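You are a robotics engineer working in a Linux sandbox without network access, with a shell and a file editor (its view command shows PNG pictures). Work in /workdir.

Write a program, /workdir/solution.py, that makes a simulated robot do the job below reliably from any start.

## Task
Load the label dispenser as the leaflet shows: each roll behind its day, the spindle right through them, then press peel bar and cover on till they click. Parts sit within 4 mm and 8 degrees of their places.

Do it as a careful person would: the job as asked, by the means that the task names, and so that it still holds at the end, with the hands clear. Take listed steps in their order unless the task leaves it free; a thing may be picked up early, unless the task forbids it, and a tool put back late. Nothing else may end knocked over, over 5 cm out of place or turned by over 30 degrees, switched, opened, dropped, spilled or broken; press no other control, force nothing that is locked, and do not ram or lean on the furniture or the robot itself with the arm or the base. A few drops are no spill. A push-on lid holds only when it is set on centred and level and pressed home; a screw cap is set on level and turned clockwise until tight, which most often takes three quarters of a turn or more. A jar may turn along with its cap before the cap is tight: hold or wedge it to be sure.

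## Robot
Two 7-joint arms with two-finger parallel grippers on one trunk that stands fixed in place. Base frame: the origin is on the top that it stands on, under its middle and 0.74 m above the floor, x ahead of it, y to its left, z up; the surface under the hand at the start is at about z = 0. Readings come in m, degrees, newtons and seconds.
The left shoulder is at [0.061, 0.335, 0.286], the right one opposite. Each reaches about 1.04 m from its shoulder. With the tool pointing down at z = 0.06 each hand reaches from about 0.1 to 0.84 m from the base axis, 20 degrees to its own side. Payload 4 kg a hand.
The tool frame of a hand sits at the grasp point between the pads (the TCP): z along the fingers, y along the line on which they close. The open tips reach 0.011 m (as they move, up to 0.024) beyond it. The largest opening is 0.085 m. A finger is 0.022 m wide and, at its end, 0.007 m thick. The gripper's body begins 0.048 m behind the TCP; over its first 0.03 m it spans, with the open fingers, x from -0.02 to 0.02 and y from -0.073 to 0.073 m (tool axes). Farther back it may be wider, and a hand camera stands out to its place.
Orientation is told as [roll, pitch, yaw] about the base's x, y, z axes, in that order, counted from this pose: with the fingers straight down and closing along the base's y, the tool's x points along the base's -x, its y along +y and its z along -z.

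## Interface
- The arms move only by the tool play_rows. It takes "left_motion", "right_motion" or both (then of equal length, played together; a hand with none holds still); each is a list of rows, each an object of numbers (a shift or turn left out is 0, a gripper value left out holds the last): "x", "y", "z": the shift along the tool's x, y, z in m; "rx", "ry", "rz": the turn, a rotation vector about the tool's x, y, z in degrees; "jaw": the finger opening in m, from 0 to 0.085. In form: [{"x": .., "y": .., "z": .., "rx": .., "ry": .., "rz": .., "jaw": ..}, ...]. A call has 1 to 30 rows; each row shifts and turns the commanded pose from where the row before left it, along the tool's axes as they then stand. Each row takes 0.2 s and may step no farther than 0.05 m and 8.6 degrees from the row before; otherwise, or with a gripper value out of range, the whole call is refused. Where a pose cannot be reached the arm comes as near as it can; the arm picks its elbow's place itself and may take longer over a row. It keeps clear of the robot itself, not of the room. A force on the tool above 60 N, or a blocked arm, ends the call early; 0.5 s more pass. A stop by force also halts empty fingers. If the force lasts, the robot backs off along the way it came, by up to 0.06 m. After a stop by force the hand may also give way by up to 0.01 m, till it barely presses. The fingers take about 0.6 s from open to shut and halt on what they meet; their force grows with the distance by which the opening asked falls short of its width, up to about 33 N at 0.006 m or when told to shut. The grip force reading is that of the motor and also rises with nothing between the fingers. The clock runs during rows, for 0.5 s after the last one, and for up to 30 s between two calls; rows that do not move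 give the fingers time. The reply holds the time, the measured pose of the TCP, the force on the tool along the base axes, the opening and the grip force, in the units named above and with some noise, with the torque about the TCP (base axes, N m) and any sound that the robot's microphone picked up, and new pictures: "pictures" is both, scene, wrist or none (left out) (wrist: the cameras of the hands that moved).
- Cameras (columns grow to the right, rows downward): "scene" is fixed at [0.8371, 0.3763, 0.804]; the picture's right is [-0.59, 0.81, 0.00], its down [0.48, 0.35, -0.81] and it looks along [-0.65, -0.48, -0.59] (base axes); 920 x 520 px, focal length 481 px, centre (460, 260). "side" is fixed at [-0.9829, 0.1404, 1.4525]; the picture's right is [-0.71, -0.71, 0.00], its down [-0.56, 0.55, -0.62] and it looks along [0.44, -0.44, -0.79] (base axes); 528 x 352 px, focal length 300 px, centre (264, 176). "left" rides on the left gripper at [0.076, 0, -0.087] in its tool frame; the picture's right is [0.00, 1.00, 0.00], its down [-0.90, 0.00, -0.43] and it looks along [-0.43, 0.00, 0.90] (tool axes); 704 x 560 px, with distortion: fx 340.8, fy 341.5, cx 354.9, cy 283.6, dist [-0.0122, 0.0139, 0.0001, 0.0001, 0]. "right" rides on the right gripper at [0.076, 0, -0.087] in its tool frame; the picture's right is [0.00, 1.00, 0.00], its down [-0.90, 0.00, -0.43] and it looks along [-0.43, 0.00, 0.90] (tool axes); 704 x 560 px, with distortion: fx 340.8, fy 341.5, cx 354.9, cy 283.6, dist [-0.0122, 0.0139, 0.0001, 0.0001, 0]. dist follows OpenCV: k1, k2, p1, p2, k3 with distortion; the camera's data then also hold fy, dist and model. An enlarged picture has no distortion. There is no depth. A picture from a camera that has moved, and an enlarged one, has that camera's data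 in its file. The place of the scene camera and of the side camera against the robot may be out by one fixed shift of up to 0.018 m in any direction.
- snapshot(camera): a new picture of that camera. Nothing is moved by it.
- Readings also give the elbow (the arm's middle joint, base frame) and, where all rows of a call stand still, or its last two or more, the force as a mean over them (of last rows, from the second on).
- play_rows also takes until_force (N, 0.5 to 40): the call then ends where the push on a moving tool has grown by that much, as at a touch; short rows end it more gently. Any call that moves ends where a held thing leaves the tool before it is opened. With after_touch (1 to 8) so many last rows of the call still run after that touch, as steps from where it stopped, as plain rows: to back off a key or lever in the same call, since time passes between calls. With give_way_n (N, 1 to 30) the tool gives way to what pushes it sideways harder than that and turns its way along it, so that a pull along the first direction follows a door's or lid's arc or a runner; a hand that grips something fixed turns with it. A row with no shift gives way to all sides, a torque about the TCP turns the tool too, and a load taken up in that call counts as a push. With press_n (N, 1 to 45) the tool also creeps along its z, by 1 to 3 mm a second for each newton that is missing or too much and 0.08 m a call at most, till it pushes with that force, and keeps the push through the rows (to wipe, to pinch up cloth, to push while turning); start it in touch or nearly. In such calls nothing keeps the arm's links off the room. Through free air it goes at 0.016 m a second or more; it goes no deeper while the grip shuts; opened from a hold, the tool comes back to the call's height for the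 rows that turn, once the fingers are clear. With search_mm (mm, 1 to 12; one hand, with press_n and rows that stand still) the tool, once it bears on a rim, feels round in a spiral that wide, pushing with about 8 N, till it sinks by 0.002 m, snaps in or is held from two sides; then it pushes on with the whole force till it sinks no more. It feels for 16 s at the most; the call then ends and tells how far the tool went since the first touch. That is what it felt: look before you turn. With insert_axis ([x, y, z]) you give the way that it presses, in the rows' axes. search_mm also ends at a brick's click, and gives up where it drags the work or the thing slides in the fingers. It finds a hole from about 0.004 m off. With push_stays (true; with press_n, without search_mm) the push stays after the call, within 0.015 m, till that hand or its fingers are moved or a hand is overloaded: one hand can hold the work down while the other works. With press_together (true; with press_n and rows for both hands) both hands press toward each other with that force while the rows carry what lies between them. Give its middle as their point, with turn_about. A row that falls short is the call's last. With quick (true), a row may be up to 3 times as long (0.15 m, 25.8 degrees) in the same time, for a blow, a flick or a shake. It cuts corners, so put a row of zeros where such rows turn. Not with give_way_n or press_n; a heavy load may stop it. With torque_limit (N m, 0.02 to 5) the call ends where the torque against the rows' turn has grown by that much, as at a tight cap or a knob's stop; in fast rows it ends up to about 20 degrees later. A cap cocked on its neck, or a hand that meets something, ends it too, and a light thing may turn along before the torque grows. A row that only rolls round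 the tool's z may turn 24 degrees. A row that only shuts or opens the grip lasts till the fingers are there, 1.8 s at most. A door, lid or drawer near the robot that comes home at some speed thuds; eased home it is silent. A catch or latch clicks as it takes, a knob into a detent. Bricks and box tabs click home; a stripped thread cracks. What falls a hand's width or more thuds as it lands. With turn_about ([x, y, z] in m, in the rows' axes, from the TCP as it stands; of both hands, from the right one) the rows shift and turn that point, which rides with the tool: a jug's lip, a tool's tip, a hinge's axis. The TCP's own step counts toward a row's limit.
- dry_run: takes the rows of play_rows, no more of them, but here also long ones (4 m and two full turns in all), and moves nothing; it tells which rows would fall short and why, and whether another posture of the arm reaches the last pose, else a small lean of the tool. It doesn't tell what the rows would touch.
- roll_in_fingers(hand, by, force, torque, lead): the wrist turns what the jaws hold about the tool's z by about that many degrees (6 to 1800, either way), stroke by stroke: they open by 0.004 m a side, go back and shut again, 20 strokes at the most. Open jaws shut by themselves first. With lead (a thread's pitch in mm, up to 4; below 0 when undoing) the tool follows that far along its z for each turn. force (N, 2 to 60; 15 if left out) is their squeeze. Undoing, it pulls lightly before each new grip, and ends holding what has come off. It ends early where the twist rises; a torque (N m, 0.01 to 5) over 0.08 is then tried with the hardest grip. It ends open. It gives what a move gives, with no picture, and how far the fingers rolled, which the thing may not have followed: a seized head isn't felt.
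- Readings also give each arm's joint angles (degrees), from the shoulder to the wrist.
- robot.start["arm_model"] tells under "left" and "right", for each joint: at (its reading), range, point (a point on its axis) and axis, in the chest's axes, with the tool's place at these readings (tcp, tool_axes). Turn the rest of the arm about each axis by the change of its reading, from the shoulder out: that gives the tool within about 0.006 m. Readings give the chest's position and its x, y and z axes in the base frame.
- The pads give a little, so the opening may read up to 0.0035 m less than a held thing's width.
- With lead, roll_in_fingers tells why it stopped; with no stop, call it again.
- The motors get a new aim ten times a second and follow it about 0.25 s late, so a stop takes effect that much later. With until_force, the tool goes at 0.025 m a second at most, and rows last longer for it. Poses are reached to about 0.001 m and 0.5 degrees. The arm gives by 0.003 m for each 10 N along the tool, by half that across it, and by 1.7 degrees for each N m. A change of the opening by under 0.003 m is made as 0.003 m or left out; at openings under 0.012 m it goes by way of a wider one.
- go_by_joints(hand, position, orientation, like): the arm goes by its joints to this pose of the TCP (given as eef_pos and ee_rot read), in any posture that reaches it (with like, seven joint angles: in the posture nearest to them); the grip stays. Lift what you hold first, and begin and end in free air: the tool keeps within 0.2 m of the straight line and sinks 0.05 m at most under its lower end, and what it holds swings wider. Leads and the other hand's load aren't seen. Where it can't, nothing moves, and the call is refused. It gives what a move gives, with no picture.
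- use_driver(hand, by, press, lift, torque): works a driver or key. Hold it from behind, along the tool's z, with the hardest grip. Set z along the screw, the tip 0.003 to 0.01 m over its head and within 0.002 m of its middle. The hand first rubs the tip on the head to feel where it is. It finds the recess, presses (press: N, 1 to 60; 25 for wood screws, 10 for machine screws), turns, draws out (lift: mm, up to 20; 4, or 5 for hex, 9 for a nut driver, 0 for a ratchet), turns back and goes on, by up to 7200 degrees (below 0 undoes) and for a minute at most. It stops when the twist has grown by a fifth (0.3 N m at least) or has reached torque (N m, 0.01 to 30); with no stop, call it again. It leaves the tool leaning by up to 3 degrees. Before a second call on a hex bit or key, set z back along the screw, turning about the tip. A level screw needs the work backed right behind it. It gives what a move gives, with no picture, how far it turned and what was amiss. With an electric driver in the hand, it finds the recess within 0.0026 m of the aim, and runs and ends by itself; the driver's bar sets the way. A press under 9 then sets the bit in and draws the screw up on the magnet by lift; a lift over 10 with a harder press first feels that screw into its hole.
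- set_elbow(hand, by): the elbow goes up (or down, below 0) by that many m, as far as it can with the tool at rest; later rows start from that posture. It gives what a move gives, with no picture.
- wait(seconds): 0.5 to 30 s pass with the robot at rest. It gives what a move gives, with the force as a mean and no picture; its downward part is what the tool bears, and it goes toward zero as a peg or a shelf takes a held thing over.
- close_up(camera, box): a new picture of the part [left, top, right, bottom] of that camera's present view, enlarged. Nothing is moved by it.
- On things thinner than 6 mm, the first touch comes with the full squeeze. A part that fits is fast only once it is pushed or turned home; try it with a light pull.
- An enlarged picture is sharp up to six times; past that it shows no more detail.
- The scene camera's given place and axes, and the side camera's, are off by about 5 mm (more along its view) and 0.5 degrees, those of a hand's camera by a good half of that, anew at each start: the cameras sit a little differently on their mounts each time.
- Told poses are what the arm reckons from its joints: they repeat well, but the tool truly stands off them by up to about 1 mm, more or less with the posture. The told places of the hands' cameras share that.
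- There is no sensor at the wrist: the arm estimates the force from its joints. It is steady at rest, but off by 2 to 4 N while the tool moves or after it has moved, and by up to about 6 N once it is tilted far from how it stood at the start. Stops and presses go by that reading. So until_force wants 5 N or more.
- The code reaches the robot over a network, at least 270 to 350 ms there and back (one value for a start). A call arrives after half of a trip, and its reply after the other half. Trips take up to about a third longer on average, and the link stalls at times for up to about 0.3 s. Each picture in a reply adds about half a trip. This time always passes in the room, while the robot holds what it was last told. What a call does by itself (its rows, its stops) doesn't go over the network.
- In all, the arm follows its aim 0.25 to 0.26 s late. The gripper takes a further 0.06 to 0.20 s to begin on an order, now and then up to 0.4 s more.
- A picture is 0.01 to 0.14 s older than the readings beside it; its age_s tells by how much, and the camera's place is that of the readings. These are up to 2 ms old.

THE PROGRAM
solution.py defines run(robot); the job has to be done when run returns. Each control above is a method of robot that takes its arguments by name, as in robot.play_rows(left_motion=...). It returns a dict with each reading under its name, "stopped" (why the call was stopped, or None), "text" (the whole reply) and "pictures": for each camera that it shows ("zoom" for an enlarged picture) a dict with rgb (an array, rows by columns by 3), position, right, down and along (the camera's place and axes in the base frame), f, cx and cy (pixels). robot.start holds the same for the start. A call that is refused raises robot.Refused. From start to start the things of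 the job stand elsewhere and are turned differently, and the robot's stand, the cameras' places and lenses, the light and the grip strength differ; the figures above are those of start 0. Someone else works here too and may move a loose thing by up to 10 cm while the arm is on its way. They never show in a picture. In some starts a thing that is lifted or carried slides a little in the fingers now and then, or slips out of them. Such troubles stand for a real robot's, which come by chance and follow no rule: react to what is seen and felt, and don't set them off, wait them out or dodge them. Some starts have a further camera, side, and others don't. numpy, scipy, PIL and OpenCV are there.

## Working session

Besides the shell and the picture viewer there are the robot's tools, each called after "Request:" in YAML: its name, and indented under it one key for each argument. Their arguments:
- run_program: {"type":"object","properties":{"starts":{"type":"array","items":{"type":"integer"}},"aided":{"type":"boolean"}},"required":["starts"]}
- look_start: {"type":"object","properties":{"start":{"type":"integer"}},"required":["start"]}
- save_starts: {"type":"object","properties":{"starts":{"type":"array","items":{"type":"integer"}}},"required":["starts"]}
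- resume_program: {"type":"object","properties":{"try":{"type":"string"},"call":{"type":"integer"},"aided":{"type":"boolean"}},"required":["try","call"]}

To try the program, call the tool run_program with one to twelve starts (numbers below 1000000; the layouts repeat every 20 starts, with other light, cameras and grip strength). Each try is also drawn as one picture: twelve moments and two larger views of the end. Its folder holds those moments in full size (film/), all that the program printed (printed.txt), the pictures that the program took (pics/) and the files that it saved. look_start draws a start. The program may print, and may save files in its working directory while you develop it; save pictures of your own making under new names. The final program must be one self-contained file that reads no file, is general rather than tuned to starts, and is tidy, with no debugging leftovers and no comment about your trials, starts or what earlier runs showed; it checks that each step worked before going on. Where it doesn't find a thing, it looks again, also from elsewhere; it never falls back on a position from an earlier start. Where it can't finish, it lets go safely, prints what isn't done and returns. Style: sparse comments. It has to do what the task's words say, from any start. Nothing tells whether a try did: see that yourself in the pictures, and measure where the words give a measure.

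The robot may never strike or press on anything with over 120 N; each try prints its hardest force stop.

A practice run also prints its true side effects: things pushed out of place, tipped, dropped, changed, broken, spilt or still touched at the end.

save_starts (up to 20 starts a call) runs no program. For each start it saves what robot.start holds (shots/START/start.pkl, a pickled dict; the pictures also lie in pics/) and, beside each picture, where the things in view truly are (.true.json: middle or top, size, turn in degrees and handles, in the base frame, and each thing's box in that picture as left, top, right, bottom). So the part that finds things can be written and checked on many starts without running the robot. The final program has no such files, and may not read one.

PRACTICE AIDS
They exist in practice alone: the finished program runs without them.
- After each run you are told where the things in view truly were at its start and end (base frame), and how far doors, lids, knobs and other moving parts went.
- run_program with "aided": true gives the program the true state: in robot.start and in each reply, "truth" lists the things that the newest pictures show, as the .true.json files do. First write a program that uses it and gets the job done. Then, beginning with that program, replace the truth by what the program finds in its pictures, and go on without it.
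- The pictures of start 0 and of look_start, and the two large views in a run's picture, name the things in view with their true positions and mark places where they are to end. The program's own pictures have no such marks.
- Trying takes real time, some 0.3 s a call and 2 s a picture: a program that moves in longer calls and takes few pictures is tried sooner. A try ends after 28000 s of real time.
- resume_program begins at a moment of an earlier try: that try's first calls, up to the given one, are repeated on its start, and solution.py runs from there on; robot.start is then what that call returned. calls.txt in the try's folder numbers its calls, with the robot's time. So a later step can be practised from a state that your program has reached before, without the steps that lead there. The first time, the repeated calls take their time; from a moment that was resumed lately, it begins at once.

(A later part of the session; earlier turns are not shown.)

```bash
cd /workdir && wc -l src/*.py && cat src/d_job.py
```

```text
  101 src/a_base.py
  435 src/b2_models.py
  214 src/b_view.py
  220 src/c_hand.py
  605 src/d_job.py
   92 src/dev.py
   13 src/e_run.py
   29 src/t_gather.py
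  107 src/t_mech.py
 1816 total


# ---------------------------------------------------------------- the job

CARRY = 0.07        # a carried part's lowest point
RUN_UP = 0.255      # the spindle's way from before the Sunday wall to its place
# Stretches of that way, as the distance left and the step: slow into the two walls.
THREADING = ((0.24, 0.004), (0.222, 0.0015), (0.18, 0.005), (0.14, 0.005), (0.1, 0.005), (0.06, 0.005), (0.018, 0.005),
             (-0.003, 0.0015), (-1, 0.0015))
MEETING_POINT = (0.41, 0.0, 0.26)
LOOKOUTS = [(x, y) for x in (0.3, 0.2, 0.42) for y in (0.3, -0.3, 0.0, 0.15, -0.15, 0.45, -0.45, 0.6, -0.6)]


class Job:
    def __init__(self, robot):
        self.robot = robot
        self.hands = self.left, self.right = Hand(robot, "left"), Hand(robot, "right")
        self.dispenser = Dispenser()
        self.rolls = [Roll(day) for day in range(7)]
        self.spindle, self.bar, self.cover = Spindle(), PeelBar(), Cover()
        self.parts = [*self.rolls, self.spindle, self.bar, self.cover]
        self.clutter = np.zeros((0, 2))
        self.calibrated = set()

    def use(self, hand):
        """Take the other hand out of the way."""
        for other in self.hands:
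            if other is not hand and not other.held:
                other.park()
        return hand

    def hand_for(self, point, preferred):
        return self.use(preferred if preferred.side * point[1] > -0.17 else self.hands[preferred is self.left])

    # ---- finding

    def survey(self):
        """Look over both sides for the dispenser and for what stands round it."""
        views = [self.use(hand).look_at((0.3, hand.side * 0.22, 0), 0.4, 0) for hand in (self.right, self.left)]
        pose, quality = best(find_dispenser(self.dispenser, view) for view in views)
        if quality > 0.35:
            self.dispenser.pose = at_height(pose, PLATE_TOP)
        self.clutter = np.array([view.at_level(pixel, 0.008)[:2] for view in views
                                 for blob in view.blobs("wood", 0.008, 30e-4)
                                 for pixel in cv2.convexHull(blob.astype(np.float32))[:, 0]]).reshape(-1, 2)
        return views

    def see_dispenser(self, hand):
        """Measure the dispenser's pose as this hand reckons it."""
        dispenser = self.dispenser
        near = dispenser.pose[:2, 3] if dispenser.pose is not None else (0.3, 0)
        for spot in [None, near, *sorted(LOOKOUTS, key=lambda spot: np.hypot(*np.subtract(spot, near)))[:8]]:
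            pose = dispenser.pose
            if spot is not None:
                pose, quality = find_dispenser(dispenser, self.use(hand).look_at((*spot, 0), 0.38, 0))
            if pose is None:
                continue
            pose = at_height(pose, PLATE_TOP)
            target = apply(pose, (0, -0.02, 0))
            view = self.use(hand).look_at(target, 0.27, 5, apply(pose, dispenser.corners * (1, 1, 0)))
            pose, quality = fit(dispenser, pose, [view], (6, 6, 0.7 if hand in self.calibrated else 4, 0, 0, 2), (7, 4, 2, 1))
            if quality > 0.5:
                dispenser.pose = pose
                return view
        raise Failed("the dispenser is not to be seen")

    def calibrate(self, hand):
        self.see_dispenser(hand)
        pose = self.dispenser.pose
        points = apply(pose, box_corners((-0.11, 0.11), (-0.065, 0.04), (0,)))
        views = [hand.look_at(pose[:3, 3], 0.29, slant, points, yaw) for yaw, slant in ((20, 0), (190, 10), (110, 20))]
        pose = calibrate(hand, self.dispenser, pose, views)
        if pose is None:
            raise Failed("the dispenser does not show well")
        self.dispenser.pose = pose
        self.calibrated.add(hand)

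    def inspect(self, part, guess):
        """Measure a part from two sides near where it is thought to be."""
        def around(pose):
            return np.concatenate([apply(pose, part.corners) + d for d in box_corners((-0.02, 0.02), (-0.02, 0.02), (0,))])

        part.lay(0)
        middle = apply(guess, part.corners.mean(0))
        hand = self.hand_for(middle, self.left if part in self.rolls else self.right)
        distance = 0.24 if part in self.rolls else 0.28
        slender = part in (self.spindle, self.bar) and middle[0] < 0.38
        slant, swing = (0, self.swing_out(hand, guess, 28)) if slender else (28, np.eye(4))
        first = hand.look_at(middle, distance, slant, around(guess), swing=swing)
        part.in_dispenser = self.inside(part, guess)
        found = [fit(part, guess, [first], part.slack, (4, 3, 2, 1.5))]
        if found[0][1] < 0.8:
            found += spot_part(part, first)
        pose, quality = best(found)
        if quality < 0.4:
            return None, 0.0
        second = hand.look_at(apply(pose, part.corners.mean(0)), distance, 0, around(pose))
        part.in_dispenser = self.inside(part, pose)
        found = None, 0.0
        for rolled in part.lays:
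            if found[1] < part.sure:
                part.lay(rolled)
                measured, quality = fit_in_depth(part, pose, [first, second])
                found = best([found, ((hand, rolled, measured), quality)])
        return found

    def inside(self, part, pose):
        """Whether this is a roll that lies in the dispenser's trough."""
        trough = box_corners((-WALL_X, WALL_X), (0.012, 0.04), (0.015, 0.045))
        return part in self.rolls and box_distance(trough, (inv(self.dispenser.pose) @ pose)[None, :3, 3]) < 0

    @staticmethod
    def swing_out(hand, pose, degrees):
        """A turn about a part's long axis that takes the hand away from its shoulder."""
        axis = pose[:3, 0]
        return turn(axis, degrees * np.sign(np.cross(axis, Z) @ (pose[:3, 3] - hand.shoulder)))

    def find(self, part):
        """Measure the part's pose; gives the hand that is to take it."""
        found = self.inspect(part, part.pose) if part.pose is not None else (None, 0.0)
        near = part.pose[:2, 3] if part.pose is not None else (0.3, 0.3 if part in self.rolls else -0.3)
        spots, tried = [near, *sorted(LOOKOUTS, key=lambda spot: np.hypot(*np.subtract(spot, near)))], []
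        for count, spot in enumerate(spots):
            if found[1] > (0.7 if count < 6 else 0.55):
                break
            spot = np.r_[spot, 0.02]
            hand = self.hand_for(spot, self.left if part in self.rolls else self.right)
            view = hand.look_at(spot, 0.36, 15, spot + box_corners((-0.15, 0.15), (-0.17, 0.17), (0,)))
            for other in self.parts:
                if other is not part and other.pose is None and (other in self.rolls) == (part in self.rolls):
                    other.pose = next((pose for pose, quality in spot_part(other, view) if quality > 0.5), None)
            for pose in best_distinct([(quality, pose) for pose, quality in spot_part(part, view)], 0.3, 2):
                if found[1] <= 0.7 and sum(gap(pose, other)[0] < 0.03 for other in tried) < 2:
                    tried.append(pose)
                    found = best([found, self.inspect(part, pose)])
        if found[1] < 0.5:
            raise Failed("it is not to be seen")
        hand, rolled, pose = found[0]
        part.lay(90 if part in self.rolls and abs(pose[2, 0]) > 0.7 else rolled)
        part.pose = levelled(pose)
        part.in_dispenser = self.inside(part, pose)
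        return self.use(hand)

    # ---- the dispenser's place

    def working_pose(self):
        """Between the boards, with the Sunday end toward the right hand."""
        def merit(pose):
            room = np.linalg.norm(self.clutter - pose[:2, 3], axis=1).min(initial=0.17)
            return room - 0.1 * gap(pose, self.dispenser.pose)[0]
        return max((flat(0.255, y, PLATE_TOP, -90) for y in np.arange(-0.15, 0.22, 0.005)), key=merit)

    def stand_dispenser(self):
        dispenser = self.dispenser
        self.see_dispenser(self.left)
        start, goal = dispenser.pose, self.working_pose()
        distance, angle = gap(start, goal)
        if distance < 0.015 and angle < 3:
            return
        sweep = wrap(yaw_of(goal) - yaw_of(start))
        count = int(abs(sweep) / 4) + 1
        turning = [shift(z=0.015) @ goal @ turn(Z, sweep * (k / count - 1)) for k in range(count + 1)]

        def strain(option):
            hand, grip = option
            tools = [pose @ grip for pose in [start, *turning]]
            cramped = -min(0, *(hand.ease(tool) for tool in tools))
            return max(abs(hand.twist(tool)) for tool in tools) + 50 * cramped + 20 * (hand is self.right)

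        hand, grip = min(product(self.hands, (dispenser.grip, dispenser.grip @ turn(Z, 180))), key=strain)
        self.use(hand).travel(shift(z=0.07) @ start @ grip, jaw=0.08)
        for height in (0.03, 0.0):
            if hand.feel(shift(z=height) @ start @ grip) > 0.003:
                raise Failed("the fingers met something")
            if fit(dispenser, start, [hand.look()], (2, 2, 1, 0, 0, 1))[1] < 0.3:
                raise Failed("it has been moved")
        hand.held, hand.origin, hand.holds = dispenser, start, inv(grip)
        if abs(hand.set_jaw(0) - dispenser.width) > 0.005:
            raise Failed("the grip missed")
        hand.line(shift(z=0.015) @ hand.aim, 0.004)
        hand.line(turning[0] @ grip, 0.008)
        hand.origin = dispenser.pose = goal
        hand.play([pose @ grip for pose in turning])
        hand.line(goal @ grip, 0.003)
        self.release(hand, 0.08)
        self.see_dispenser(hand)
        if gap(dispenser.pose, goal)[0] > 0.015:
            raise Failed("it did not end where it should")

    # ---- taking and letting go

    def room(self, part, tool):
        """How far the hand, opened for a part, is from the other things and from what it has met there before."""
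        points, tip = apply(tool, hand_points(part.width + part.margin / 2)), tip_reach(part.width)
        met = box_corners((-0.014, 0.014), (-0.07, 0.07), (tip, tip + 0.04))
        return min(*(thing.distance(apply(inv(thing.pose), points)) for thing in [self.dispenser, *self.parts]
                     if thing is not part and thing.pose is not None),
                   *(box_distance(met, apply(inv(bump), points)) for bump in part.bumps), 0.1)

    def choose_grip(self, hand, part):
        pose = part.pose
        if part.reversible and (inv(self.seat(part)) @ pose)[0, 0] < 0:
            pose = pose @ turn(Z, 180)
        cradled = abs(pose[2, 3] - part.height) < 0.005 and abs(pose[2, 0]) < 0.04
        floor = BOARD_TOP + 0.001 + pose[2, 3] - part.height if cradled else part.lowest(pose)
        points = hand_points(part.width)

        def cost(way):
            tool = way[0] @ way[1]
            placed = tool if part.rolled else self.seat(part) @ way[1]
            if not hand.reaches(tool) or apply(tool, points)[:, 2].min() < floor:
                return np.inf
            leans = [np.degrees(np.linalg.norm(yaw_and_lean(end)[1])) for end in (tool, placed)]
            tight = sum(max(0.001 - self.room(part, end), 0) for end in (tool, tool @ shift(z=-0.03), placed))
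            return leans[0] + 2 * leans[1] + 5000 * tight + 1500 * tool[2, 3] + 200 * abs(way[1][0, 3]) + 5 * (placed[1, 0] * hand.side > 0) \
                + 0.02 * (abs(hand.twist(tool)) + abs(hand.twist(placed))) + 200 * (abs(hand.twist(placed)) > 160)

        way = min(part.ways_to_hold(pose), key=cost)
        if cost(way) == np.inf:
            raise Failed("it lies out of reach")
        return way

    def grasp(self, hand, part, pose, grip):
        hover = pose @ grip @ shift(z=-0.075)
        opening = min(part.width + part.margin, 0.085)
        hand.travel(hand.eased(at_height(hover, max(hover[2, 3], safe_height(hover)))), jaw=opening)
        if hand.aim[2, 3] > hover[2, 3] + 0.01:
            hand.feel(hover, step=0.008)
        for height in (0.04, 0.0):
            if hand.feel(pose @ grip @ shift(z=-height), step=0.008) > 0.003:
                part.bumps += (hand.pose,)
                if not height and part.lowest(pose) < 0.004:
                    self.shove_clear(hand, part)
                raise Failed("the fingers met something")
            view = hand.look(apply(pose, part.corners))
            for other in self.hands:
                if other.held:
                    view.hide(other.pose, other.opening)
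            seen, quality = fit(part, pose, [view], (2, 2, 1.5, 0, 0.1, 1), (4, 3, 2, 1))
            if quality < 0.3 or gap(seen, pose)[0] > 0.006:
                raise Failed("it has been moved")
            pose = seen
        holds = inv(hand.pose) @ pose
        holds[1, 3] = 0
        if abs(hand.set_jaw(0) - part.width) > 0.004:
            hand.set_jaw(opening)
            raise Failed("the grip missed")
        hand.held, hand.holds, hand.origin, part.bumps = part, holds, pose, ()

    def shove_clear(self, hand, part):
        """With the open fingers, shove a part that lies on the worktop away from the nearest board."""
        away, across = hand.aim[:2, 3] - self.clutter, unit(hand.aim[:3, 1] * (1, 1, 0))
        shove = shift(*np.copysign(0.016, (away @ across[:2] / (away ** 2).sum(1)).sum()) * across)
        hand.line(shift(z=0.002) @ hand.aim)
        hand.line(shove @ hand.aim, 0.002, force=8)
        part.pose = shove @ part.pose

    def lift(self, hand, part, height=CARRY):
        lowest = part.lowest(hand.aim @ hand.holds)
        hand.line(shift(z=0.012) @ hand.aim, 0.004)
        hand.line(hand.eased(shift(z=max(height - 0.012 - lowest, 0.01)) @ hand.aim, least=-6), 0.012)

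    def pick(self, part):
        """Take a part up, the right way up; gives the hand that holds it."""
        hand = self.find(part)
        self.grasp(hand, part, *self.choose_grip(hand, part))
        self.lift(hand, part)
        for _ in range(4):
            if not part.roll_in_grip(hand.opening):
                return hand
            hand = self.pass_over(hand, part, part.roll_in_grip(hand.opening))
        raise Failed("it cannot be turned the right way up")

    def pass_over(self, giver, part, degrees):
        """Pass a part to the other hand, which takes it from so many degrees round its long axis."""
        taker = self.hands[giver is self.left]
        level = tool_pose(MEETING_POINT, 180)
        giver.rise(0.18)
        giver.travel(pose_of(level[:3, 3], giver.aim[:3, :3]), pace=0.8)
        giver.travel(level, pace=0.8)
        giver.line(level @ turn(X, -giver.side * degrees / 2))
        self.check_hold(giver, part)
        part.lay(0)
        self.grasp(taker, part, *part.way_to_take_over(giver.pose @ giver.holds, giver.pose, -giver.side * degrees))
        giver.held = None
        giver.set_jaw(part.width + 0.02)
        giver.line(giver.aim @ shift(z=-0.08))
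        giver.park()
        taker.holds = min((taker.holds, taker.holds @ turn(Z, 180)),
< truncated lines 301-303 >
... yaw_and_lean(taker.aim)[0]))
        taker.line(shift(-0.06, 0, -0.08) @ taker.aim)
        return taker

    def release(self, hand, opening):
        hand.held = None
        hand.set_jaw(min(opening, 0.085))
        hand.line(shift(z=0.012) @ hand.aim, 0.006)
        hand.line(shift(z=0.063) @ hand.aim, 0.02)

    def let_go_safely(self):
        for hand in sorted(self.hands, key=lambda hand: bool(hand.held)):
            thing = hand.held
            if thing:
                if thing is self.spindle and thing.in_dispenser:
                    self.withdraw(hand)
                down = self.holding_at(hand, hand.origin)
                if gap(hand.aim, at_height(down, hand.aim[2, 3]))[0] > 0.02:
                    hand.rise(max(down[2, 3] + 0.065, 0.115))
                    hand.travel(at_height(down, hand.aim[2, 3]), pace=0.7)
                hand.feel(shift(z=-0.002) @ down)
                thing.pose = hand.origin
                self.release(hand, thing.width + 0.01)
            elif hand.aim[2, 2] > -0.8:
                hand.line(hand.aim @ shift(z=-0.06), 0.01)
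                hand.park()
            hand.rise(0.14)

    # ---- setting parts in

    def seat(self, part):
        return self.dispenser.pose @ part.seat

    def sits(self, part, views):
        seat = self.seat(part)
        part.in_dispenser = True
        pose, quality = fit(part, seat, views, (3, 3, 1, 0, 1, 2), (4, 3, 2, 1))
        (along, across, above), angle = offset(pose, seat)
        return quality > 0.35 and np.hypot(along, across) < 0.0035 and abs(above) < 0.005 and angle < 6

    @staticmethod
    def holding_at(hand, pose, run=0.0):
        """The tool's pose that holds the part at a pose, a round one leant as the arm needs for a run along it."""
        def ease(tool):
            return min(hand.ease(shift(*(s * pose[:3, 0])) @ tool) for s in np.linspace(0, run, 6))

        tools = [pose @ turn(X, lean) @ inv(hand.holds) for lean in sorted(range(-14, 15, 2), key=abs)]
        if not isinstance(hand.held, (Roll, Spindle)):
            return tools[0]
        return next((tool for tool in tools if ease(tool) > -1), max(tools, key=ease))

    def check_hold(self, hand, part):
        """Measure how the part sits in the fingers: it may have slid and, if the picture clearly says so, tilted."""
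        def search(slides, tilts, slack, asides=(0,)):
            return best(fit(part, view.tool @ shift(aside * MM, 0, slide * MM) @ hand.holds @ turn(Y, tilt), [view],
                            (4, 1, 3, 0, slack, 0.5), (4, 3, 2, 1)) for slide, tilt, aside in product(slides, tilts, asides))

        view = hand.look()
        straight, tilted = (search((0, 4, 8, 12), (0,), slack) for slack in (0, 4))
        if max(straight[1], tilted[1]) < 0.65:
            tilted = best([tilted, search((0, 7, 14, 21), (-48, -36, -24, -12, 12, 24, 36, 48), 8, (-8, 0, 8))])
        held, quality = tilted if tilted[1] > straight[1] + 0.2 else straight
        if quality < 0.45:
            raise Failed("it has shifted in the fingers")
        hand.holds = inv(view.tool) @ held
        return view

    def check_dispenser(self, views):
        pose, quality = fit(self.dispenser, self.dispenser.pose, views, (1.5, 1.5, 0.3, 0, 0, 0.1), (4, 2, 1))
        if quality < 0.25:
            raise Failed("the dispenser has been moved")
        self.dispenser.pose = pose

    def bring_over(self, hand, part, height):
        """Hold a part above its seat and look at both; gives the tool's pose that seats it."""
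        goal = self.holding_at(hand, self.seat(part))
        hand.rise(goal[2, 3] + height)
        over = at_height(goal, hand.aim[2, 3])
        if part not in self.rolls:  # lengthwise over the dispenser
            axis = self.seat(part)[:3, 0]
            hand.travel(hand.eased(shift(*(axis * (axis @ (hand.aim - over)[:3, 3]))) @ over, least=-4), pace=0.8)
        hand.travel(over, pace=0.8)
        if hand.aim[2, 3] > goal[2, 3] + height + 0.005 and hand.feel(shift(z=height) @ goal, step=0.008) > 0.003:
            raise Failed("something is in the way")
        self.check_dispenser([self.check_hold(hand, part)])
        return self.holding_at(hand, self.seat(part))

    def load_roll(self, roll):
        hand = self.pick(roll)
        goal = self.bring_over(hand, roll, 0.063)
        hand.line(shift(z=0.055) @ goal, 0.004)
        if hand.feel(shift(z=-0.001) @ goal, 6, 0.005) > 0.007:
            raise Failed("it does not go down into its bay")
        roll.pose = self.seat(roll)
        self.dispenser.empty = False
        self.release(hand, roll.width + 0.01)
        if not self.sits(roll, [self.see_dispenser(hand)]):
            raise Failed("it does not sit in its bay")

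    def line_up(self, hand):
        """Bring the held spindle into line with its holes, as seen from several sides by the other hand."""
        spindle, dispenser, other = self.spindle, self.dispenser, self.hands[hand is self.left]
        for _ in range(3):
            hand.settle()
            held = hand.pose @ hand.holds
            region = np.r_[apply(held, spindle.corners), apply(dispenser.pose, box_corners((-0.03, 0.11), (-0.065, 0), (0,)))]
            views = [other.look_at(apply(held, (0.19, 0, 0)), 0.27, -8, region, swing=turn(Y, degrees))
                     for degrees in (39, 26, 13, 0)]
            for view in views:
                view.hide(hand.pose, hand.opening)
            held, quality = fit(spindle, held, views, (1.5, 1.5, 2, 0, 6, 0.7), (25, 12, 6, 3, 2))
            if quality < 0.3:
                raise Failed("it has shifted in the fingers")
            self.check_dispenser(views)
            hand.holds = inv(hand.pose) @ held
            wanted = self.seat(spindle) @ shift(-RUN_UP)
            hand.line(self.holding_at(hand, wanted, RUN_UP), 0.003)
            if abs(apply(inv(wanted) @ held, spindle.tip * X)[1:]).max() < 0.008:
                return other.park()
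        raise Failed("it does not stay in line")

    def thread(self, hand):
        """Slide the held spindle home, yielding sideways; where it snags, draw back and aim the tip a little aside."""
        def to_go():
            return -(inv(seat) @ hand.aim @ hand.holds)[0, 3]

        def tool(back, yaw=0, tilt=0):
            pivot = back if back < self.spindle.tip - 0.025 else 0
            aimed = seat @ shift(pivot - back) @ turn(Z, yaw) @ turn(Y, -tilt) @ shift(-pivot)
            return aimed @ lean @ inv(hand.holds)

        seat, idle = self.seat(self.spindle), hand.force
        self.spindle.in_dispenser = True
        lean = pose_of(axes=(inv(seat) @ self.holding_at(hand, seat @ shift(-to_go()), to_go()) @ hand.holds)[:3, :3])
        for aside in product((0, 0.7, -0.7), (0, 0.7, -0.7, 1.4)):
            stalls = 0
            while stalls < 2:
                before = to_go()
                end, step = next(stretch for stretch in THREADING if stretch[0] < before - 0.002)
                hand.line(tool(before, *aside), 0.003)
                hand.line(tool(end, *aside), 0.0015 if stalls or any(aside) else step, force=7)
                stalls += before - to_go() < 0.0015
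                if to_go() < (0.0045 if stalls else 0.001):
                    return
                sideways = (hand.force - idle) @ seat[:3, :3] * (0, 1, 1)
                if np.linalg.norm(sideways) > 4:
                    seat = seat @ shift(*(0.3 * MM * sideways))
            hand.line(tool(min(to_go() + 0.012, RUN_UP), *aside), 0.004)
        raise Failed("it does not go through")

    def withdraw(self, hand):
        """Draw the held spindle out of the dispenser."""
        held = hand.aim @ hand.holds
        inserted = RUN_UP + offset(held, self.seat(self.spindle))[0][0]
        hand.line(shift(*(-inserted * held[:3, 0])) @ hand.aim, 0.006)
        self.spindle.in_dispenser = False

    def find_knob(self, hand):
        """Measure the spindle near where it was let go in the dispenser; gives how far it stands out, if it is there."""
        def pointing_in(knob):
            return levelled(pose_of(knob, np.outer(unit(apply(seat, max(0.016, 0.1 - out) * X) - knob), X)))

        spindle, seat = self.spindle, self.seat(self.spindle)
        knob, out = spindle.pose[:3, 3], -offset(spindle.pose, seat)[0][0]
        views = [hand.look_at(knob, 0.24, 0, swing=self.swing_out(hand, seat, swing)) for swing in (28, 0)]
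        starts = apply(at_height(pose_of(knob, seat[:3, :3]), 0), MM * box_corners(range(-30, 31, 10), (-10, 0, 10), (10, 22, 34)))
        pose, quality = best(fit(spindle, pointing_in(start), views, (6, 4, 4, 0, 0.3, 0.3), (6, 4, 2, 1.5)) for start in starts)
        if quality < 0.4:
            return None
        spindle.pose = pointing_in(pose[:3, 3])
        return -offset(pose, seat)[0][0]

    def knob_gap(self, hand):
        """How far the spindle's knob stands off the Sunday wall."""
        spindle = self.spindle
        view = hand.look_at(apply(self.seat(spindle), (-0.005, 0, 0)), 0.22, 0)
        self.check_dispenser([view])
        pose, quality = fit(spindle, self.seat(spindle), [view], (8, 2, 0.5, 0, 0.3, 0.3), (9, 5, 3, 1.5))
        if quality < 0.4:
            raise Failed("its knob is not at the wall")
        return -offset(pose, self.seat(spindle))[0][0]

    def poke(self, hand, start, end, force):
        """Come down with shut fingers and push along a line."""
        hand.travel(hand.eased(at_height(start, max(start[2, 3] + 0.03, 0.125))), jaw=0)
        if hand.feel(start, step=0.008) < 0.003:
            hand.line(end, 0.0015, force=force)
        hand.line(start, 0.004)
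        hand.rise(0.13)

    def bring_spindle(self):
        """Hold the spindle in line before the Sunday wall; gives the hand."""
        spindle = self.spindle
        hand = self.pick(spindle)
        start = self.holding_at(hand, self.seat(spindle) @ shift(-RUN_UP), RUN_UP)
        if gap(hand.aim, start)[1] > 45:
            hand.rise(0.3)
        hand.travel(at_height(start, hand.aim[2, 3]), pace=0.7)
        if hand.feel(start) > 0.003:
            raise Failed("something is in the way")
        self.line_up(hand)
        return hand

    def insert_spindle(self):
        spindle, hand = self.spindle, self.use(self.right)
        out = self.find_knob(hand) if spindle.in_dispenser else None
        if out is None:
            hand = self.bring_spindle()
        elif out > 0.008:
            self.grasp(hand, spindle, *self.choose_grip(hand, spindle))
            hand.origin = at_height(self.seat(spindle) @ shift(-RUN_UP), 0.01)
        if hand.held:
            self.thread(hand)
            self.check_dispenser([hand.look()])
            spindle.pose = self.seat(spindle)
            self.release(hand, spindle.width + 0.008)
        for allowed in (0.002, 0.0027, 0.0032):
            out = self.knob_gap(hand)
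            if out < allowed:
                return
            home = self.seat(spindle) @ shift(-0.022, 0, tip_reach(0) - 0.005) @ turn(Z, 180) @ TOOL_DOWN
            home, axis = hand.eased(home, spindle.pose[:3, 3]), self.seat(spindle)[:3, 0]
            self.poke(hand, shift(*(-(out + 0.008) * axis)) @ home, shift(*(0.002 * axis)) @ home, 6)
        raise Failed("it does not go right home")

    def hook_in(self, hand, goal):
        """Dip the peel bar's Monday end into its clip and slide it to the stop, so that the other end clears its own."""
        end = self.seat(self.bar) @ shift(-0.112)
        dipped, along = end @ shift(z=0.004) @ turn(Y, -3) @ inv(end) @ goal, end[:3, 0]
        hand.line(shift(*(0.003 * along + 0.016 * Z)) @ dipped, 0.004)
        hand.feel(shift(*(0.003 * along)) @ dipped, 7, 0.004)
        hand.line(shift(*(-0.0022 * along)) @ dipped, 0.0015)
        goal = shift(*(-0.0015 * along)) @ goal
        hand.line(at_height(goal, hand.aim[2, 3]), 0.0015)
        return goal

    def press_on(self, part):
        hand = self.pick(part)
        goal = self.bring_over(hand, part, 0.03)
        hand.heard = False
        if part is self.bar:
            goal = self.hook_in(hand, goal)
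        else:
            hand.line(shift(z=0.022) @ goal, 0.004)
        if hand.feel(goal, 8, 0.004) > 0.008:
            raise Failed("it does not go down on its place")
        for force in (30, 40):
            hand.line(shift(z=-0.017) @ goal, 0.0015, force=force)
            hand.line(at_height(hand.aim, hand.pose[2, 3]), 0.003)
            fast = hand.heard or not hand.line(shift(z=0.006) @ hand.aim, 0.001, force=6)
            if fast:
                break
        part.pose = self.seat(part)
        self.release(hand, part.width + 0.006)
        if not fast:
            top = pose_of(apply(part.pose, (0.007 + tip_reach(0)) * Z), levelled(goal @ TOOL_DOWN, 1)[:3, :3]) @ TOOL_DOWN
            self.poke(hand, shift(z=0.008) @ top, shift(z=-0.02) @ top, 40)
        if not (fast or hand.heard):
            raise Failed("it does not click")
        if not self.sits(part, [self.see_dispenser(hand)]):
            raise Failed("it does not sit in its place")

    # ---- the whole

    def attempt(self, what, step, *arguments):
        for again in range(5):
            try:
                if again:
                    self.let_go_safely()
                    self.regain()
                return step(*arguments)
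            except (Failed, self.robot.Refused) as trouble:
                print(f"{what}: {trouble}")
        raise Failed(what)

    def regain(self):
        """After a mishap, make sure of where the dispenser stands."""
        if self.spindle.in_dispenser:
            self.see_dispenser(self.right)
        elif len(self.calibrated) == 2:
            self.stand_dispenser()

    def prepare(self):
        for hand in self.hands:
            hand.line(at_height(hand.aim, max(hand.aim[2, 3], 0.32)), 0.03)
            hand.elbow_up(hand.home)
        self.survey()

    def check_rolls(self):
        view = self.see_dispenser(self.left)
        for roll in self.rolls:
            roll.done = roll.done and self.sits(roll, [view])

    def work(self):
        self.attempt("first look", self.prepare)
        for hand in (self.right, self.left):
            self.attempt("camera check", self.calibrate, hand)
        self.attempt("dispenser", self.stand_dispenser)
        for _ in range(3):
            for roll in self.rolls:
                if not roll.done:
                    self.attempt(roll.name, self.load_roll, roll)
                    roll.done = True
            self.attempt("rolls", self.check_rolls)
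            if all(roll.done for roll in self.rolls):
                break
        else:
            raise Failed("rolls")
        self.attempt("dispenser", self.stand_dispenser)
        self.attempt("spindle", self.insert_spindle)
        self.spindle.done = True
        for part in (self.bar, self.cover):
            self.attempt(part.name, self.press_on, part)
            part.done = True
```

```bash
cd /workdir && cat mk.py x.py src/dev.py src/e_run.py
```

```text
import sys,pickle,base64
# mk.py [final] | [run view experiment.py]
src=''.join(open(f'src/{p}.py').read() for p in ('a_base','b_view','b2_models','c_hand','d_job','e_run'))
if len(sys.argv)>1 and sys.argv[1]=='final': pass
else:
    src+=open('src/dev.py').read()
    if len(sys.argv)>3:
        d=pickle.load(open(f'runs/{sys.argv[1]}/v{int(sys.argv[2]):03d}.pkl','rb'))
        print('state at call',d['call'])
        src+='\nimport base64\nSTATE=_pk.loads(base64.b64decode(%r))\n'%base64.b64encode(pickle.dumps(d['state']))+open(sys.argv[3]).read()
compile(src,'s','exec')
open('solution.py','w').write(src)
def experiment(job, robot):
    for h in job.hands: h.aim = h.pose
    sp = job.spindle
    stops = [0.18, 0.10, 0.02]
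    hand = job.right
    line = hand.line
    def sly(goal, step=0.02, jaw=None, force=None):
        r = line(goal, step, jaw, force)
        if hand.held is sp and sp.in_dispenser and stops:
            out = -offset(hand.aim @ hand.holds, job.seat(sp))[0][0]
            if out < stops[0] + 0.01:
                stops.pop(0)
                sp.pose = at_height(hand.aim @ hand.holds, sp.pose[2, 3]); hand.held = None
                hand.set_jaw(0.035)
                raise Failed("test release at %.3f" % out)
        return r
    hand.line = sly
    job.attempt("spindle", job.insert_spindle)


# ======== development only
import pickle as _pk, time as _tm, traceback as _tb, builtins as _bi, sys as _sys
_log = open("log.txt", "a")
def log(*a):
    _bi.print(*a, file=_log); _log.flush()
def print(*a):
    _bi.print(*a); log("PRINT", *a)
def fmt(p):
    return "%s yaw %.2f tilt %.2f" % (np.round(p[:3, 3] * 1000, 1), yaw_of(p), np.degrees(np.arcsin(np.clip(p[2, 0], -1, 1))))
class Spy:
    def __init__(self, robot):
        self.r = robot; self.start = robot.start; self.Refused = robot.Refused; self.n = 0; self.truth = {t['name']: t for t in robot.start.get('truth') or []}
    def __getattr__(self, name):
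        f = getattr(self.r, name)
        def call(**kw):
            self.n += 1
            try:
                r = f(**kw)
            except self.Refused as e:
                log("   #%d %s REFUSED %s" % (self.n, name, e)); self.n -= 1; raise
            for t in r.get('truth') or []: self.truth[t['name']] = t
            h = kw.get('hand') or ('left' if 'left_motion' in kw else 'right' if 'right_motion' in kw else None)
            if h and h + '_eef_pos' in r:
                extra = [l for l in r['text'].split('\n') if not l.startswith(('t:', 'left_', 'right_', 'chest', 'left joints', 'right joints', 'truth'))]
                extra = ' | '.join(extra).replace('; the commanded pose is now the measured one', ' (measured)').replace('the force on the tool changed by as much as was asked', 'TOUCH')
                log("   #%d t=%.0f %s %s %s %s F%s w%.1f j%s %s" % (self.n, r['t'], h[0], np.round(np.array(r[h + '_eef_pos']) * 1000, 1), r[h + '_ee_rot'], {k: v for k, v in kw.items() if 'motion' not in k and k not in ('hand', 'like', 'position', 'orientation')} or '', r[h + '_contact_force'], r[h + '_gripper_width'] * 1000, ' '.join(str(int(j)) for j in r[h + '_joint angles']), extra))
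            return r
        return call
_view_init = View.__init__
_count = [0]
_job = [None]
def _state():
    j = _job[0]
    if j is None: return None
    return dict(model=j.robot.start.get('arm_model'), chest=j.robot.start.get('chest position'), hands={h.name: {k: (getattr(v, 'name', None) if k == 'held' else v) for k, v in vars(h).items() if k in ('mount', 'gain', 'bracket', 'held', 'holds', 'origin', 'aim', 'shoulder')} for h in j.hands},
                things={t.name: {k: v for k, v in vars(t).items() if k in ('pose', 'done', 'empty', 'in_dispenser', 'rolled')} for t in [j.dispenser, *j.parts]}, clutter=j.clutter)
def _spy_init(self, hand, picture):
    _view_init(self, hand, picture)
    _count[0] += 1; self.index = _count[0]
    log("   view %d (call %d)" % (self.index, hand.robot.n))
    pic = dict(picture); pic['rgb'] = cv2.imencode('.png', picture['rgb'])[1]
    _pk.dump(dict(picture=pic, name=hand.name, opening=hand.opening, bracket=hand.bracket, mount=hand.mount, gain=hand.gain, truth=dict(hand.robot.truth), state=_state(), call=hand.robot.n, lens={k: v for k, v in hand.lens.items() if k != 'rgb'}), open("v%03d.pkl" % self.index, "wb"))
View.__init__ = _spy_init
_fit = fit
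def fit(thing, pose, views, slack, *a):
    p, q = _fit(thing, pose, views, slack, *a)
    who = _sys._getframe(1).f_code.co_name
    if who not in ('spot_part', 'find_dispenser', '<listcomp>', '<genexpr>', 'calibrate', 'fit_in_depth', 'search'):
        log("fit %s in %s v%s: %s q=%.2f moved %s" % (thing.name, who, [v.index for v in views], fmt(p), q, np.round(to_step(inv(pose) @ p) * [1e3, 1e3, 1e3, 57.3, 57.3, 57.3], 1)))
    return p, q
_fid = fit_in_depth
def fit_in_depth(thing, pose, views):
    p, q = _fid(thing, pose, views)
    log("fit %s in inspect v%s: %s rolled %d q=%.2f" % (thing.name, [v.index for v in views], fmt(p) if p is not None else None, thing.rolled, q))
    return p, q
_ch = Job.check_hold
def _spy_hold(self, hand, part):
    before = hand.holds
    v = _ch(self, hand, part)
    log("fit %s in check_hold v[%d]: %s slid %s" % (part.name, v.index, fmt(v.tool @ hand.holds), np.round(to_step(inv(before) @ hand.holds) * [1e3, 1e3, 1e3, 57.3, 57.3, 57.3], 1)))
    return v
Job.check_hold = _spy_hold
_job_init = Job.__init__
def _spy_job(self, robot):
    _job_init(self, robot); _job[0] = self
Job.__init__ = _spy_job
def restore(job, state):
    things = {t.name: t for t in [job.dispenser, *job.parts]}
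    for n, d in state['things'].items():
        for k, v in d.items(): setattr(things[n], k, v)
    for h in job.hands:
        for k, v in state['hands'][h.name].items():
            if k != 'aim': setattr(h, k, things.get(v) if k == 'held' else v)
        job.calibrated.add(h)
    job.clutter = state['clutter']
_run = run
def run(robot):
    robot = Spy(robot)
    t0 = _tm.process_time()
    try:
        if 'STATE' in globals():
            robot.start.setdefault('arm_model', STATE['model'])
            job = Job(robot); restore(job, STATE)
            experiment(job, robot)
        else:
            _run(robot)
    except Exception:
        log(_tb.format_exc()); raise
    finally:
        log('cpu %.0f s' % (_tm.process_time() - t0))


def run(robot):
    job = Job(robot)
    try:
        job.work()
    except Failed:
        print("Not done:", ", ".join(part.name for part in job.parts if not part.done))
    for step in (job.let_go_safely, job.left.park, job.right.park):
        try:
            step()
        except (Failed, robot.Refused) as trouble:
            print(f"clearing the hands: {trouble}")
```

```bash
cd /workdir && cat src/a_base.py src/c_hand.py
```

```text
"""Load a day-label dispenser: seven rolls, the spindle, the peel bar and the cover."""
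from itertools import combinations, product

import cv2
import numpy as np
from scipy.optimize import least_squares
from scipy.spatial.transform import Rotation

MM = 0.001
X, Y, Z = np.eye(3)
TOOL_DOWN = np.diag([-1.0, 1.0, -1.0, 1.0])


class Failed(Exception):
    """A step did not work."""


# ---------------------------------------------------------------- poses (4 x 4)

def unit(v):
    return v / (np.linalg.norm(v, axis=-1, keepdims=True) + 1e-12)


def wrap(degrees, period=360):
    return (degrees + period / 2) % period - period / 2


def pose_of(position=(0, 0, 0), axes=np.eye(3)):
    pose = np.eye(4)
    pose[:3, :3], pose[:3, 3] = axes, position
    return pose


def shift(x=0.0, y=0.0, z=0.0):
    return pose_of((x, y, z))


def turn(axis, degrees):
    return pose_of(axes=Rotation.from_rotvec(np.radians(degrees) * np.asarray(axis)).as_matrix())


def flat(x, y, z, yaw):
    return shift(x, y, z) @ turn(Z, yaw)


def from_step(step):
    return pose_of(step[:3], Rotation.from_rotvec(step[3:]).as_matrix())


def to_step(pose):
    return np.r_[pose[:3, 3], Rotation.from_matrix(pose[:3, :3]).as_rotvec()]


def inv(pose):
    return pose_of(-pose[:3, :3].T @ pose[:3, 3], pose[:3, :3].T)


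def apply(pose, points):
    return np.asarray(points) @ pose[:3, :3].T + pose[:3, 3]


def yaw_of(pose):
    return np.degrees(np.arctan2(pose[1, 0], pose[0, 0]))


def gap(a, b):
    """Distance and angle (degrees) between two poses."""
    step = to_step(inv(a) @ b)
    return np.linalg.norm(step[:3]), np.degrees(np.linalg.norm(step[3:]))


def between(a, b, share):
    spin = Rotation.from_rotvec(share * to_step(inv(a) @ b)[3:]).as_matrix()
    return pose_of((a + share * (b - a))[:3, 3], a[:3, :3] @ spin)


def steps(a, b, metres, degrees):
    count = int(max(np.divide(gap(a, b), (metres, degrees)))) + 1
    return [between(a, b, (k + 1) / count) for k in range(count)]


def at_height(pose, z):
    return shift(z=z - pose[2, 3]) @ pose


def levelled(pose, least_tilt=0.04):
    """The same place and x axis, with y horizontal; a slight tilt is taken as none."""
    if abs(pose[2, 0]) < least_tilt:
        return flat(*pose[:3, 3], yaw_of(pose))
    y = unit(np.cross(Z, pose[:3, 0])) if abs(pose[2, 0]) < 0.999 else pose[:3, 1]
    return pose_of(pose[:3, 3], np.stack([pose[:3, 0], y, np.cross(pose[:3, 0], y)], 1))


def offset(pose, place):
    """Shift (m) of a part in the axes of its place, and the angle between their x axes."""
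    local = inv(place) @ pose
    return local[:3, 3], np.degrees(np.arccos(min(abs(local[0, 0]), 1)))


def box_corners(xs, ys, zs):
    return np.array(list(product(xs, ys, zs)), float)


# ---------------------------------------------------------------- the arms

WRIST = 0.3095                  # from the wrist's centre to the grasp point
UPPER_ARM, FOREARM = 0.4208, 0.3143


def yaw_and_lean(tool):
    """A tool's orientation as a turn about the vertical followed by a lean."""
    lean = np.cross(-Z, tool[:3, 2])
    lean = unit(lean) * np.arctan2(np.linalg.norm(lean), -tool[2, 2])
    return yaw_of(from_step(np.r_[0, 0, 0, -lean]) @ tool @ TOOL_DOWN), lean


def safe_height(tool):
    """Above this the hand is clear of the parts and of the leaflet, which leans back at the rear of the worktop."""
    return float(np.clip(1.4 * (tool[0, 3] - 0.35), 0.1, 0.3))


def tool_pose(position, yaw, lean=(0, 0, 0)):
    return from_step(np.r_[position, lean]) @ turn(Z, yaw) @ TOOL_DOWN


class Hand:
    def __init__(self, robot, name):
        self.robot, self.name = robot, name
        self.side = 1 if name == "left" else -1
        self.reply = robot.start
        self.aim = self.pose
        self.home = tool_pose((0.45, self.side * 0.45, 0.28), self.side * 90)
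        self.held = self.holds = self.origin = None  # the thing, its pose in the tool's frame, where to put it down
        self.heard = False
        model = robot.start["arm_model"][name]["point"]
        self.shoulder = np.r_[model[0][:2], model[1][2]] + robot.start["chest position"]
        picture = robot.start["pictures"].get(name) or robot.snapshot(camera=name)["pictures"][name]
        self.lens = picture
        self.bracket = inv(self.pose) @ camera_pose(picture)
        self.mount = np.eye(4)
        self.gain = white_balance(picture["rgb"])

    def read(self, key):
        return self.reply[f"{self.name}_{key}"]

    @property
    def pose(self):
        axes = Rotation.from_euler("xyz", self.read("ee_rot"), degrees=True).as_matrix()
        return pose_of(self.read("eef_pos"), axes) @ TOOL_DOWN

    @property
    def opening(self):
        return self.read("gripper_width")

    @property
    def force(self):
        return np.array(self.read("contact_force"))

    def wrist(self, tool):
        return apply(tool, -WRIST * Z) - self.shoulder

    def bearing(self, tool):
        x, y, _ = self.wrist(tool)
        return np.degrees(np.arctan2(y, x))

    def twist(self, tool):
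        """The last joint's angle at this pose, with the elbow up."""
        return wrap(180 + self.side * (self.bearing(tool) - yaw_and_lean(tool)[0]))

    def ease(self, tool):
        """Degrees that the arm has to spare: before the upper arm stands upright or the elbow is folded shut."""
        wrist = self.wrist(tool)
        span = np.linalg.norm(wrist)
        shoulder, elbow = np.degrees(np.arccos(np.clip(
            [(UPPER_ARM ** 2 + span ** 2 - FOREARM ** 2) / (2 * UPPER_ARM * span),
             (span ** 2 - UPPER_ARM ** 2 - FOREARM ** 2) / (2 * UPPER_ARM * FOREARM)], -1, 1)))
        return min(np.degrees(np.arccos(wrist[2] / span)) - shoulder - 9, 142 - elbow)

    def reaches(self, tool):
        return self.ease(tool) > 0 and np.linalg.norm(self.wrist(tool)) < 0.715 and abs(self.twist(tool)) < 155

    def eased(self, tool, pivot=None, least=0.0):
        """The pose, leant away from the shoulder about a point as far as the arm needs."""
        pivot = tool[:3, 3] if pivot is None else pivot
        axis = unit(np.cross(Z, pivot - self.shoulder))
        for lean in np.arange(0, 40, 0.5):
            pose = shift(*pivot) @ turn(axis, lean) @ shift(*-pivot) @ tool
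            if self.ease(pose) >= least:
                break
        return pose

    def play(self, poses, jaw=None, force=None):
        """Run through the poses; False if a straight move, guarded by a force, met something."""
        for first in range(0, len(poses), 30):
            start, rows = self.aim, []
            for pose in poses[first:first + 30]:
                step = to_step(inv(self.aim) @ pose) * [1, 1, 1, *[180 / np.pi] * 3]
                rows.append(dict(zip(("x", "y", "z", "rx", "ry", "rz"), step.tolist())))
                self.aim = pose
            if jaw is not None and first == 0:
                rows[0]["jaw"] = float(jaw)
            try:
                self.reply = self.robot.play_rows(**{f"{self.name}_motion": rows}, **({"until_force": force} if force else {}))
            except self.robot.Refused:
                self.aim = start
                raise
            stopped = self.reply["stopped"] or ""
            distance, angle = gap(self.aim, self.pose)
            touched = "row's line" in self.reply["text"]
            short = not touched and (stopped or "out of reach" in self.reply["text"] or angle > 5
                                     or distance > (0.025 if force else 0.012))
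            self.heard |= "heard" in self.reply["text"]
            if touched:
                way = (self.aim - start)[:3, 3]
                self.aim = between(start, self.aim, way @ (self.pose - start)[:3, 3] / max(way @ way, 1e-8))
            elif short:
                self.aim = self.pose
            if self.held and ("left the tool" in stopped or self.opening < 0.004):
                self.held.pose = at_height(self.aim @ self.holds, self.held.pose[2, 3])
                self.held = None
                raise Failed("it slipped out of the fingers")
            if "left the tool" in stopped:
                return self.line(poses[-1], 0.008, jaw, force)
            if short:
                raise Failed(f"the {self.name} arm did not get there")
            if touched:
                return False
        return True

    def line(self, goal, step=0.02, jaw=None, force=None):
        return self.play(steps(self.aim, goal, step, 5), jaw, force)

    def settle(self):
        """At rest, the robot's commanded pose is about where the tool is."""
        spin = max(0.0, 1 - 0.7 / max(gap(self.aim, self.pose)[1], 0.1))
        self.aim = pose_of(between(self.aim, self.pose, 0.6)[:3, 3], between(self.aim, self.pose, spin)[:3, :3])

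    def feel(self, goal, force=7, step=0.005):
        """Go toward the goal until something is met twice running; gives the distance left."""
        for _ in range(2):
            if self.line(goal, step, force=force) or gap(self.aim, goal)[0] < 0.004:
                break
        return gap(self.aim, goal)[0]

    def rise(self, height, step=0.015):
        if self.aim[2, 3] < height - 0.002:
            goal = at_height(self.aim, height)
            self.line(self.eased(goal) if height > 0.125 else goal, step)

    def route(self, goal, pace):
        """Eased poses to the goal, turning the way the wrist allows."""
        start = self.aim
        (yaw0, lean0), (yaw1, lean1) = yaw_and_lean(start), yaw_and_lean(goal)
        joint = self.read("joint angles")[6]
        twist = joint + wrap(self.twist(start) - joint)
        sweep = self.bearing(goal) - self.bearing(start) - self.side * (self.twist(goal) - twist)
        sweep += wrap(yaw1 - yaw0 - sweep)
        angle = np.hypot(sweep, np.degrees(np.linalg.norm(lean1 - lean0)))
        count = int(max(gap(start, goal)[0] / 0.028, angle / 6.2) / pace) + 3
        least = min(0.0, self.ease(start), self.ease(goal)) - 0.1
        speed = np.minimum(1, np.minimum(np.arange(count) + 0.5, count - 0.5 - np.arange(count)) / 2.5)
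        poses = [self.eased(tool_pose(start[:3, 3] + s * (goal - start)[:3, 3], yaw0 + s * sweep, lean0 + s * (lean1 - lean0)),
                            least=least) for s in np.cumsum(speed) / speed.sum()]
        return [pose for a, b in zip([start] + poses, poses) for pose in steps(a, b, 0.045, 8.4)]

    def travel(self, goal, jaw=None, pace=1.0):
        self.play(self.route(goal, pace), jaw)

    def set_jaw(self, opening):
        self.play([self.aim], jaw=opening)
        return self.opening

    def park(self):
        if gap(self.aim, self.home)[0] > 0.02:
            self.rise(0.14, 0.03)
            self.travel(self.home, jaw=0.085)

    def elbow_up(self, goal):
        """Go by the joints to a pose in free air, in the posture that the other moves count on."""
        like = [-self.side * self.bearing(goal), 20, 0, 110, 0, 50, self.twist(goal)]
        angles = Rotation.from_matrix((goal @ TOOL_DOWN)[:3, :3]).as_euler("xyz", degrees=True)
        try:
            self.reply = self.robot.go_by_joints(hand=self.name, position=goal[:3, 3].tolist(),
                                                 orientation=angles.tolist(), like=[float(a) for a in like])
            self.aim = self.pose if self.reply["stopped"] else goal
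        except self.robot.Refused:
            self.travel(goal)

    def view_pose(self, target, distance, slant, yaw, swing):
        """The tool's pose whose camera looks at the target, slant degrees off the vertical and swung about it."""
        camera = self.bracket @ self.mount
        pitch = np.degrees(np.arctan2(-camera[0, 2], camera[2, 2]))
        tool = swing @ turn(Z, self.side * yaw) @ turn(Y, pitch - slant) @ TOOL_DOWN
        while True:
            pose = self.eased(shift(*(target - apply(tool @ camera, distance * Z))) @ tool, target, 2.0)
            if pose[2, 3] >= safe_height(pose):
                return pose
            distance += 0.02

    def look(self, points=None):
        """A picture, enlarged to the given points if there are any."""
        self.settle()
        size = np.array(self.lens["rgb"].shape[1::-1])
        if points is not None:
            seen = project(self.lens, self.aim @ self.bracket @ self.mount, points)
            low, high = np.clip(seen.min(0) - 14, 0, size), np.clip(seen.max(0) + 14, 0, size)
            extent = size * max(((high - low) / size).max(), 0.25)
            if extent[0] < 0.85 * size[0]:
                low = np.clip((low + high - extent) / 2, 0, size - extent)
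                reply = self.robot.close_up(camera=self.name, box=[int(v) for v in (*low, *(low + extent))])
                return View(self, reply["pictures"]["zoom"])
        return View(self, self.robot.snapshot(camera=self.name)["pictures"][self.name])

    def look_at(self, target, distance, slant, points=None, yaw=90, swing=np.eye(4)):
        pose = self.view_pose(np.asarray(target), distance, slant, yaw, swing)
        self.rise(min(0.12, pose[2, 3]))
        self.travel(pose, jaw=None if self.held else 0.085)
        joints = self.read("joint angles")
        if joints[1] < 2 or abs(joints[2]) > 45:
            self.elbow_up(pose)
        return self.look(points)
```

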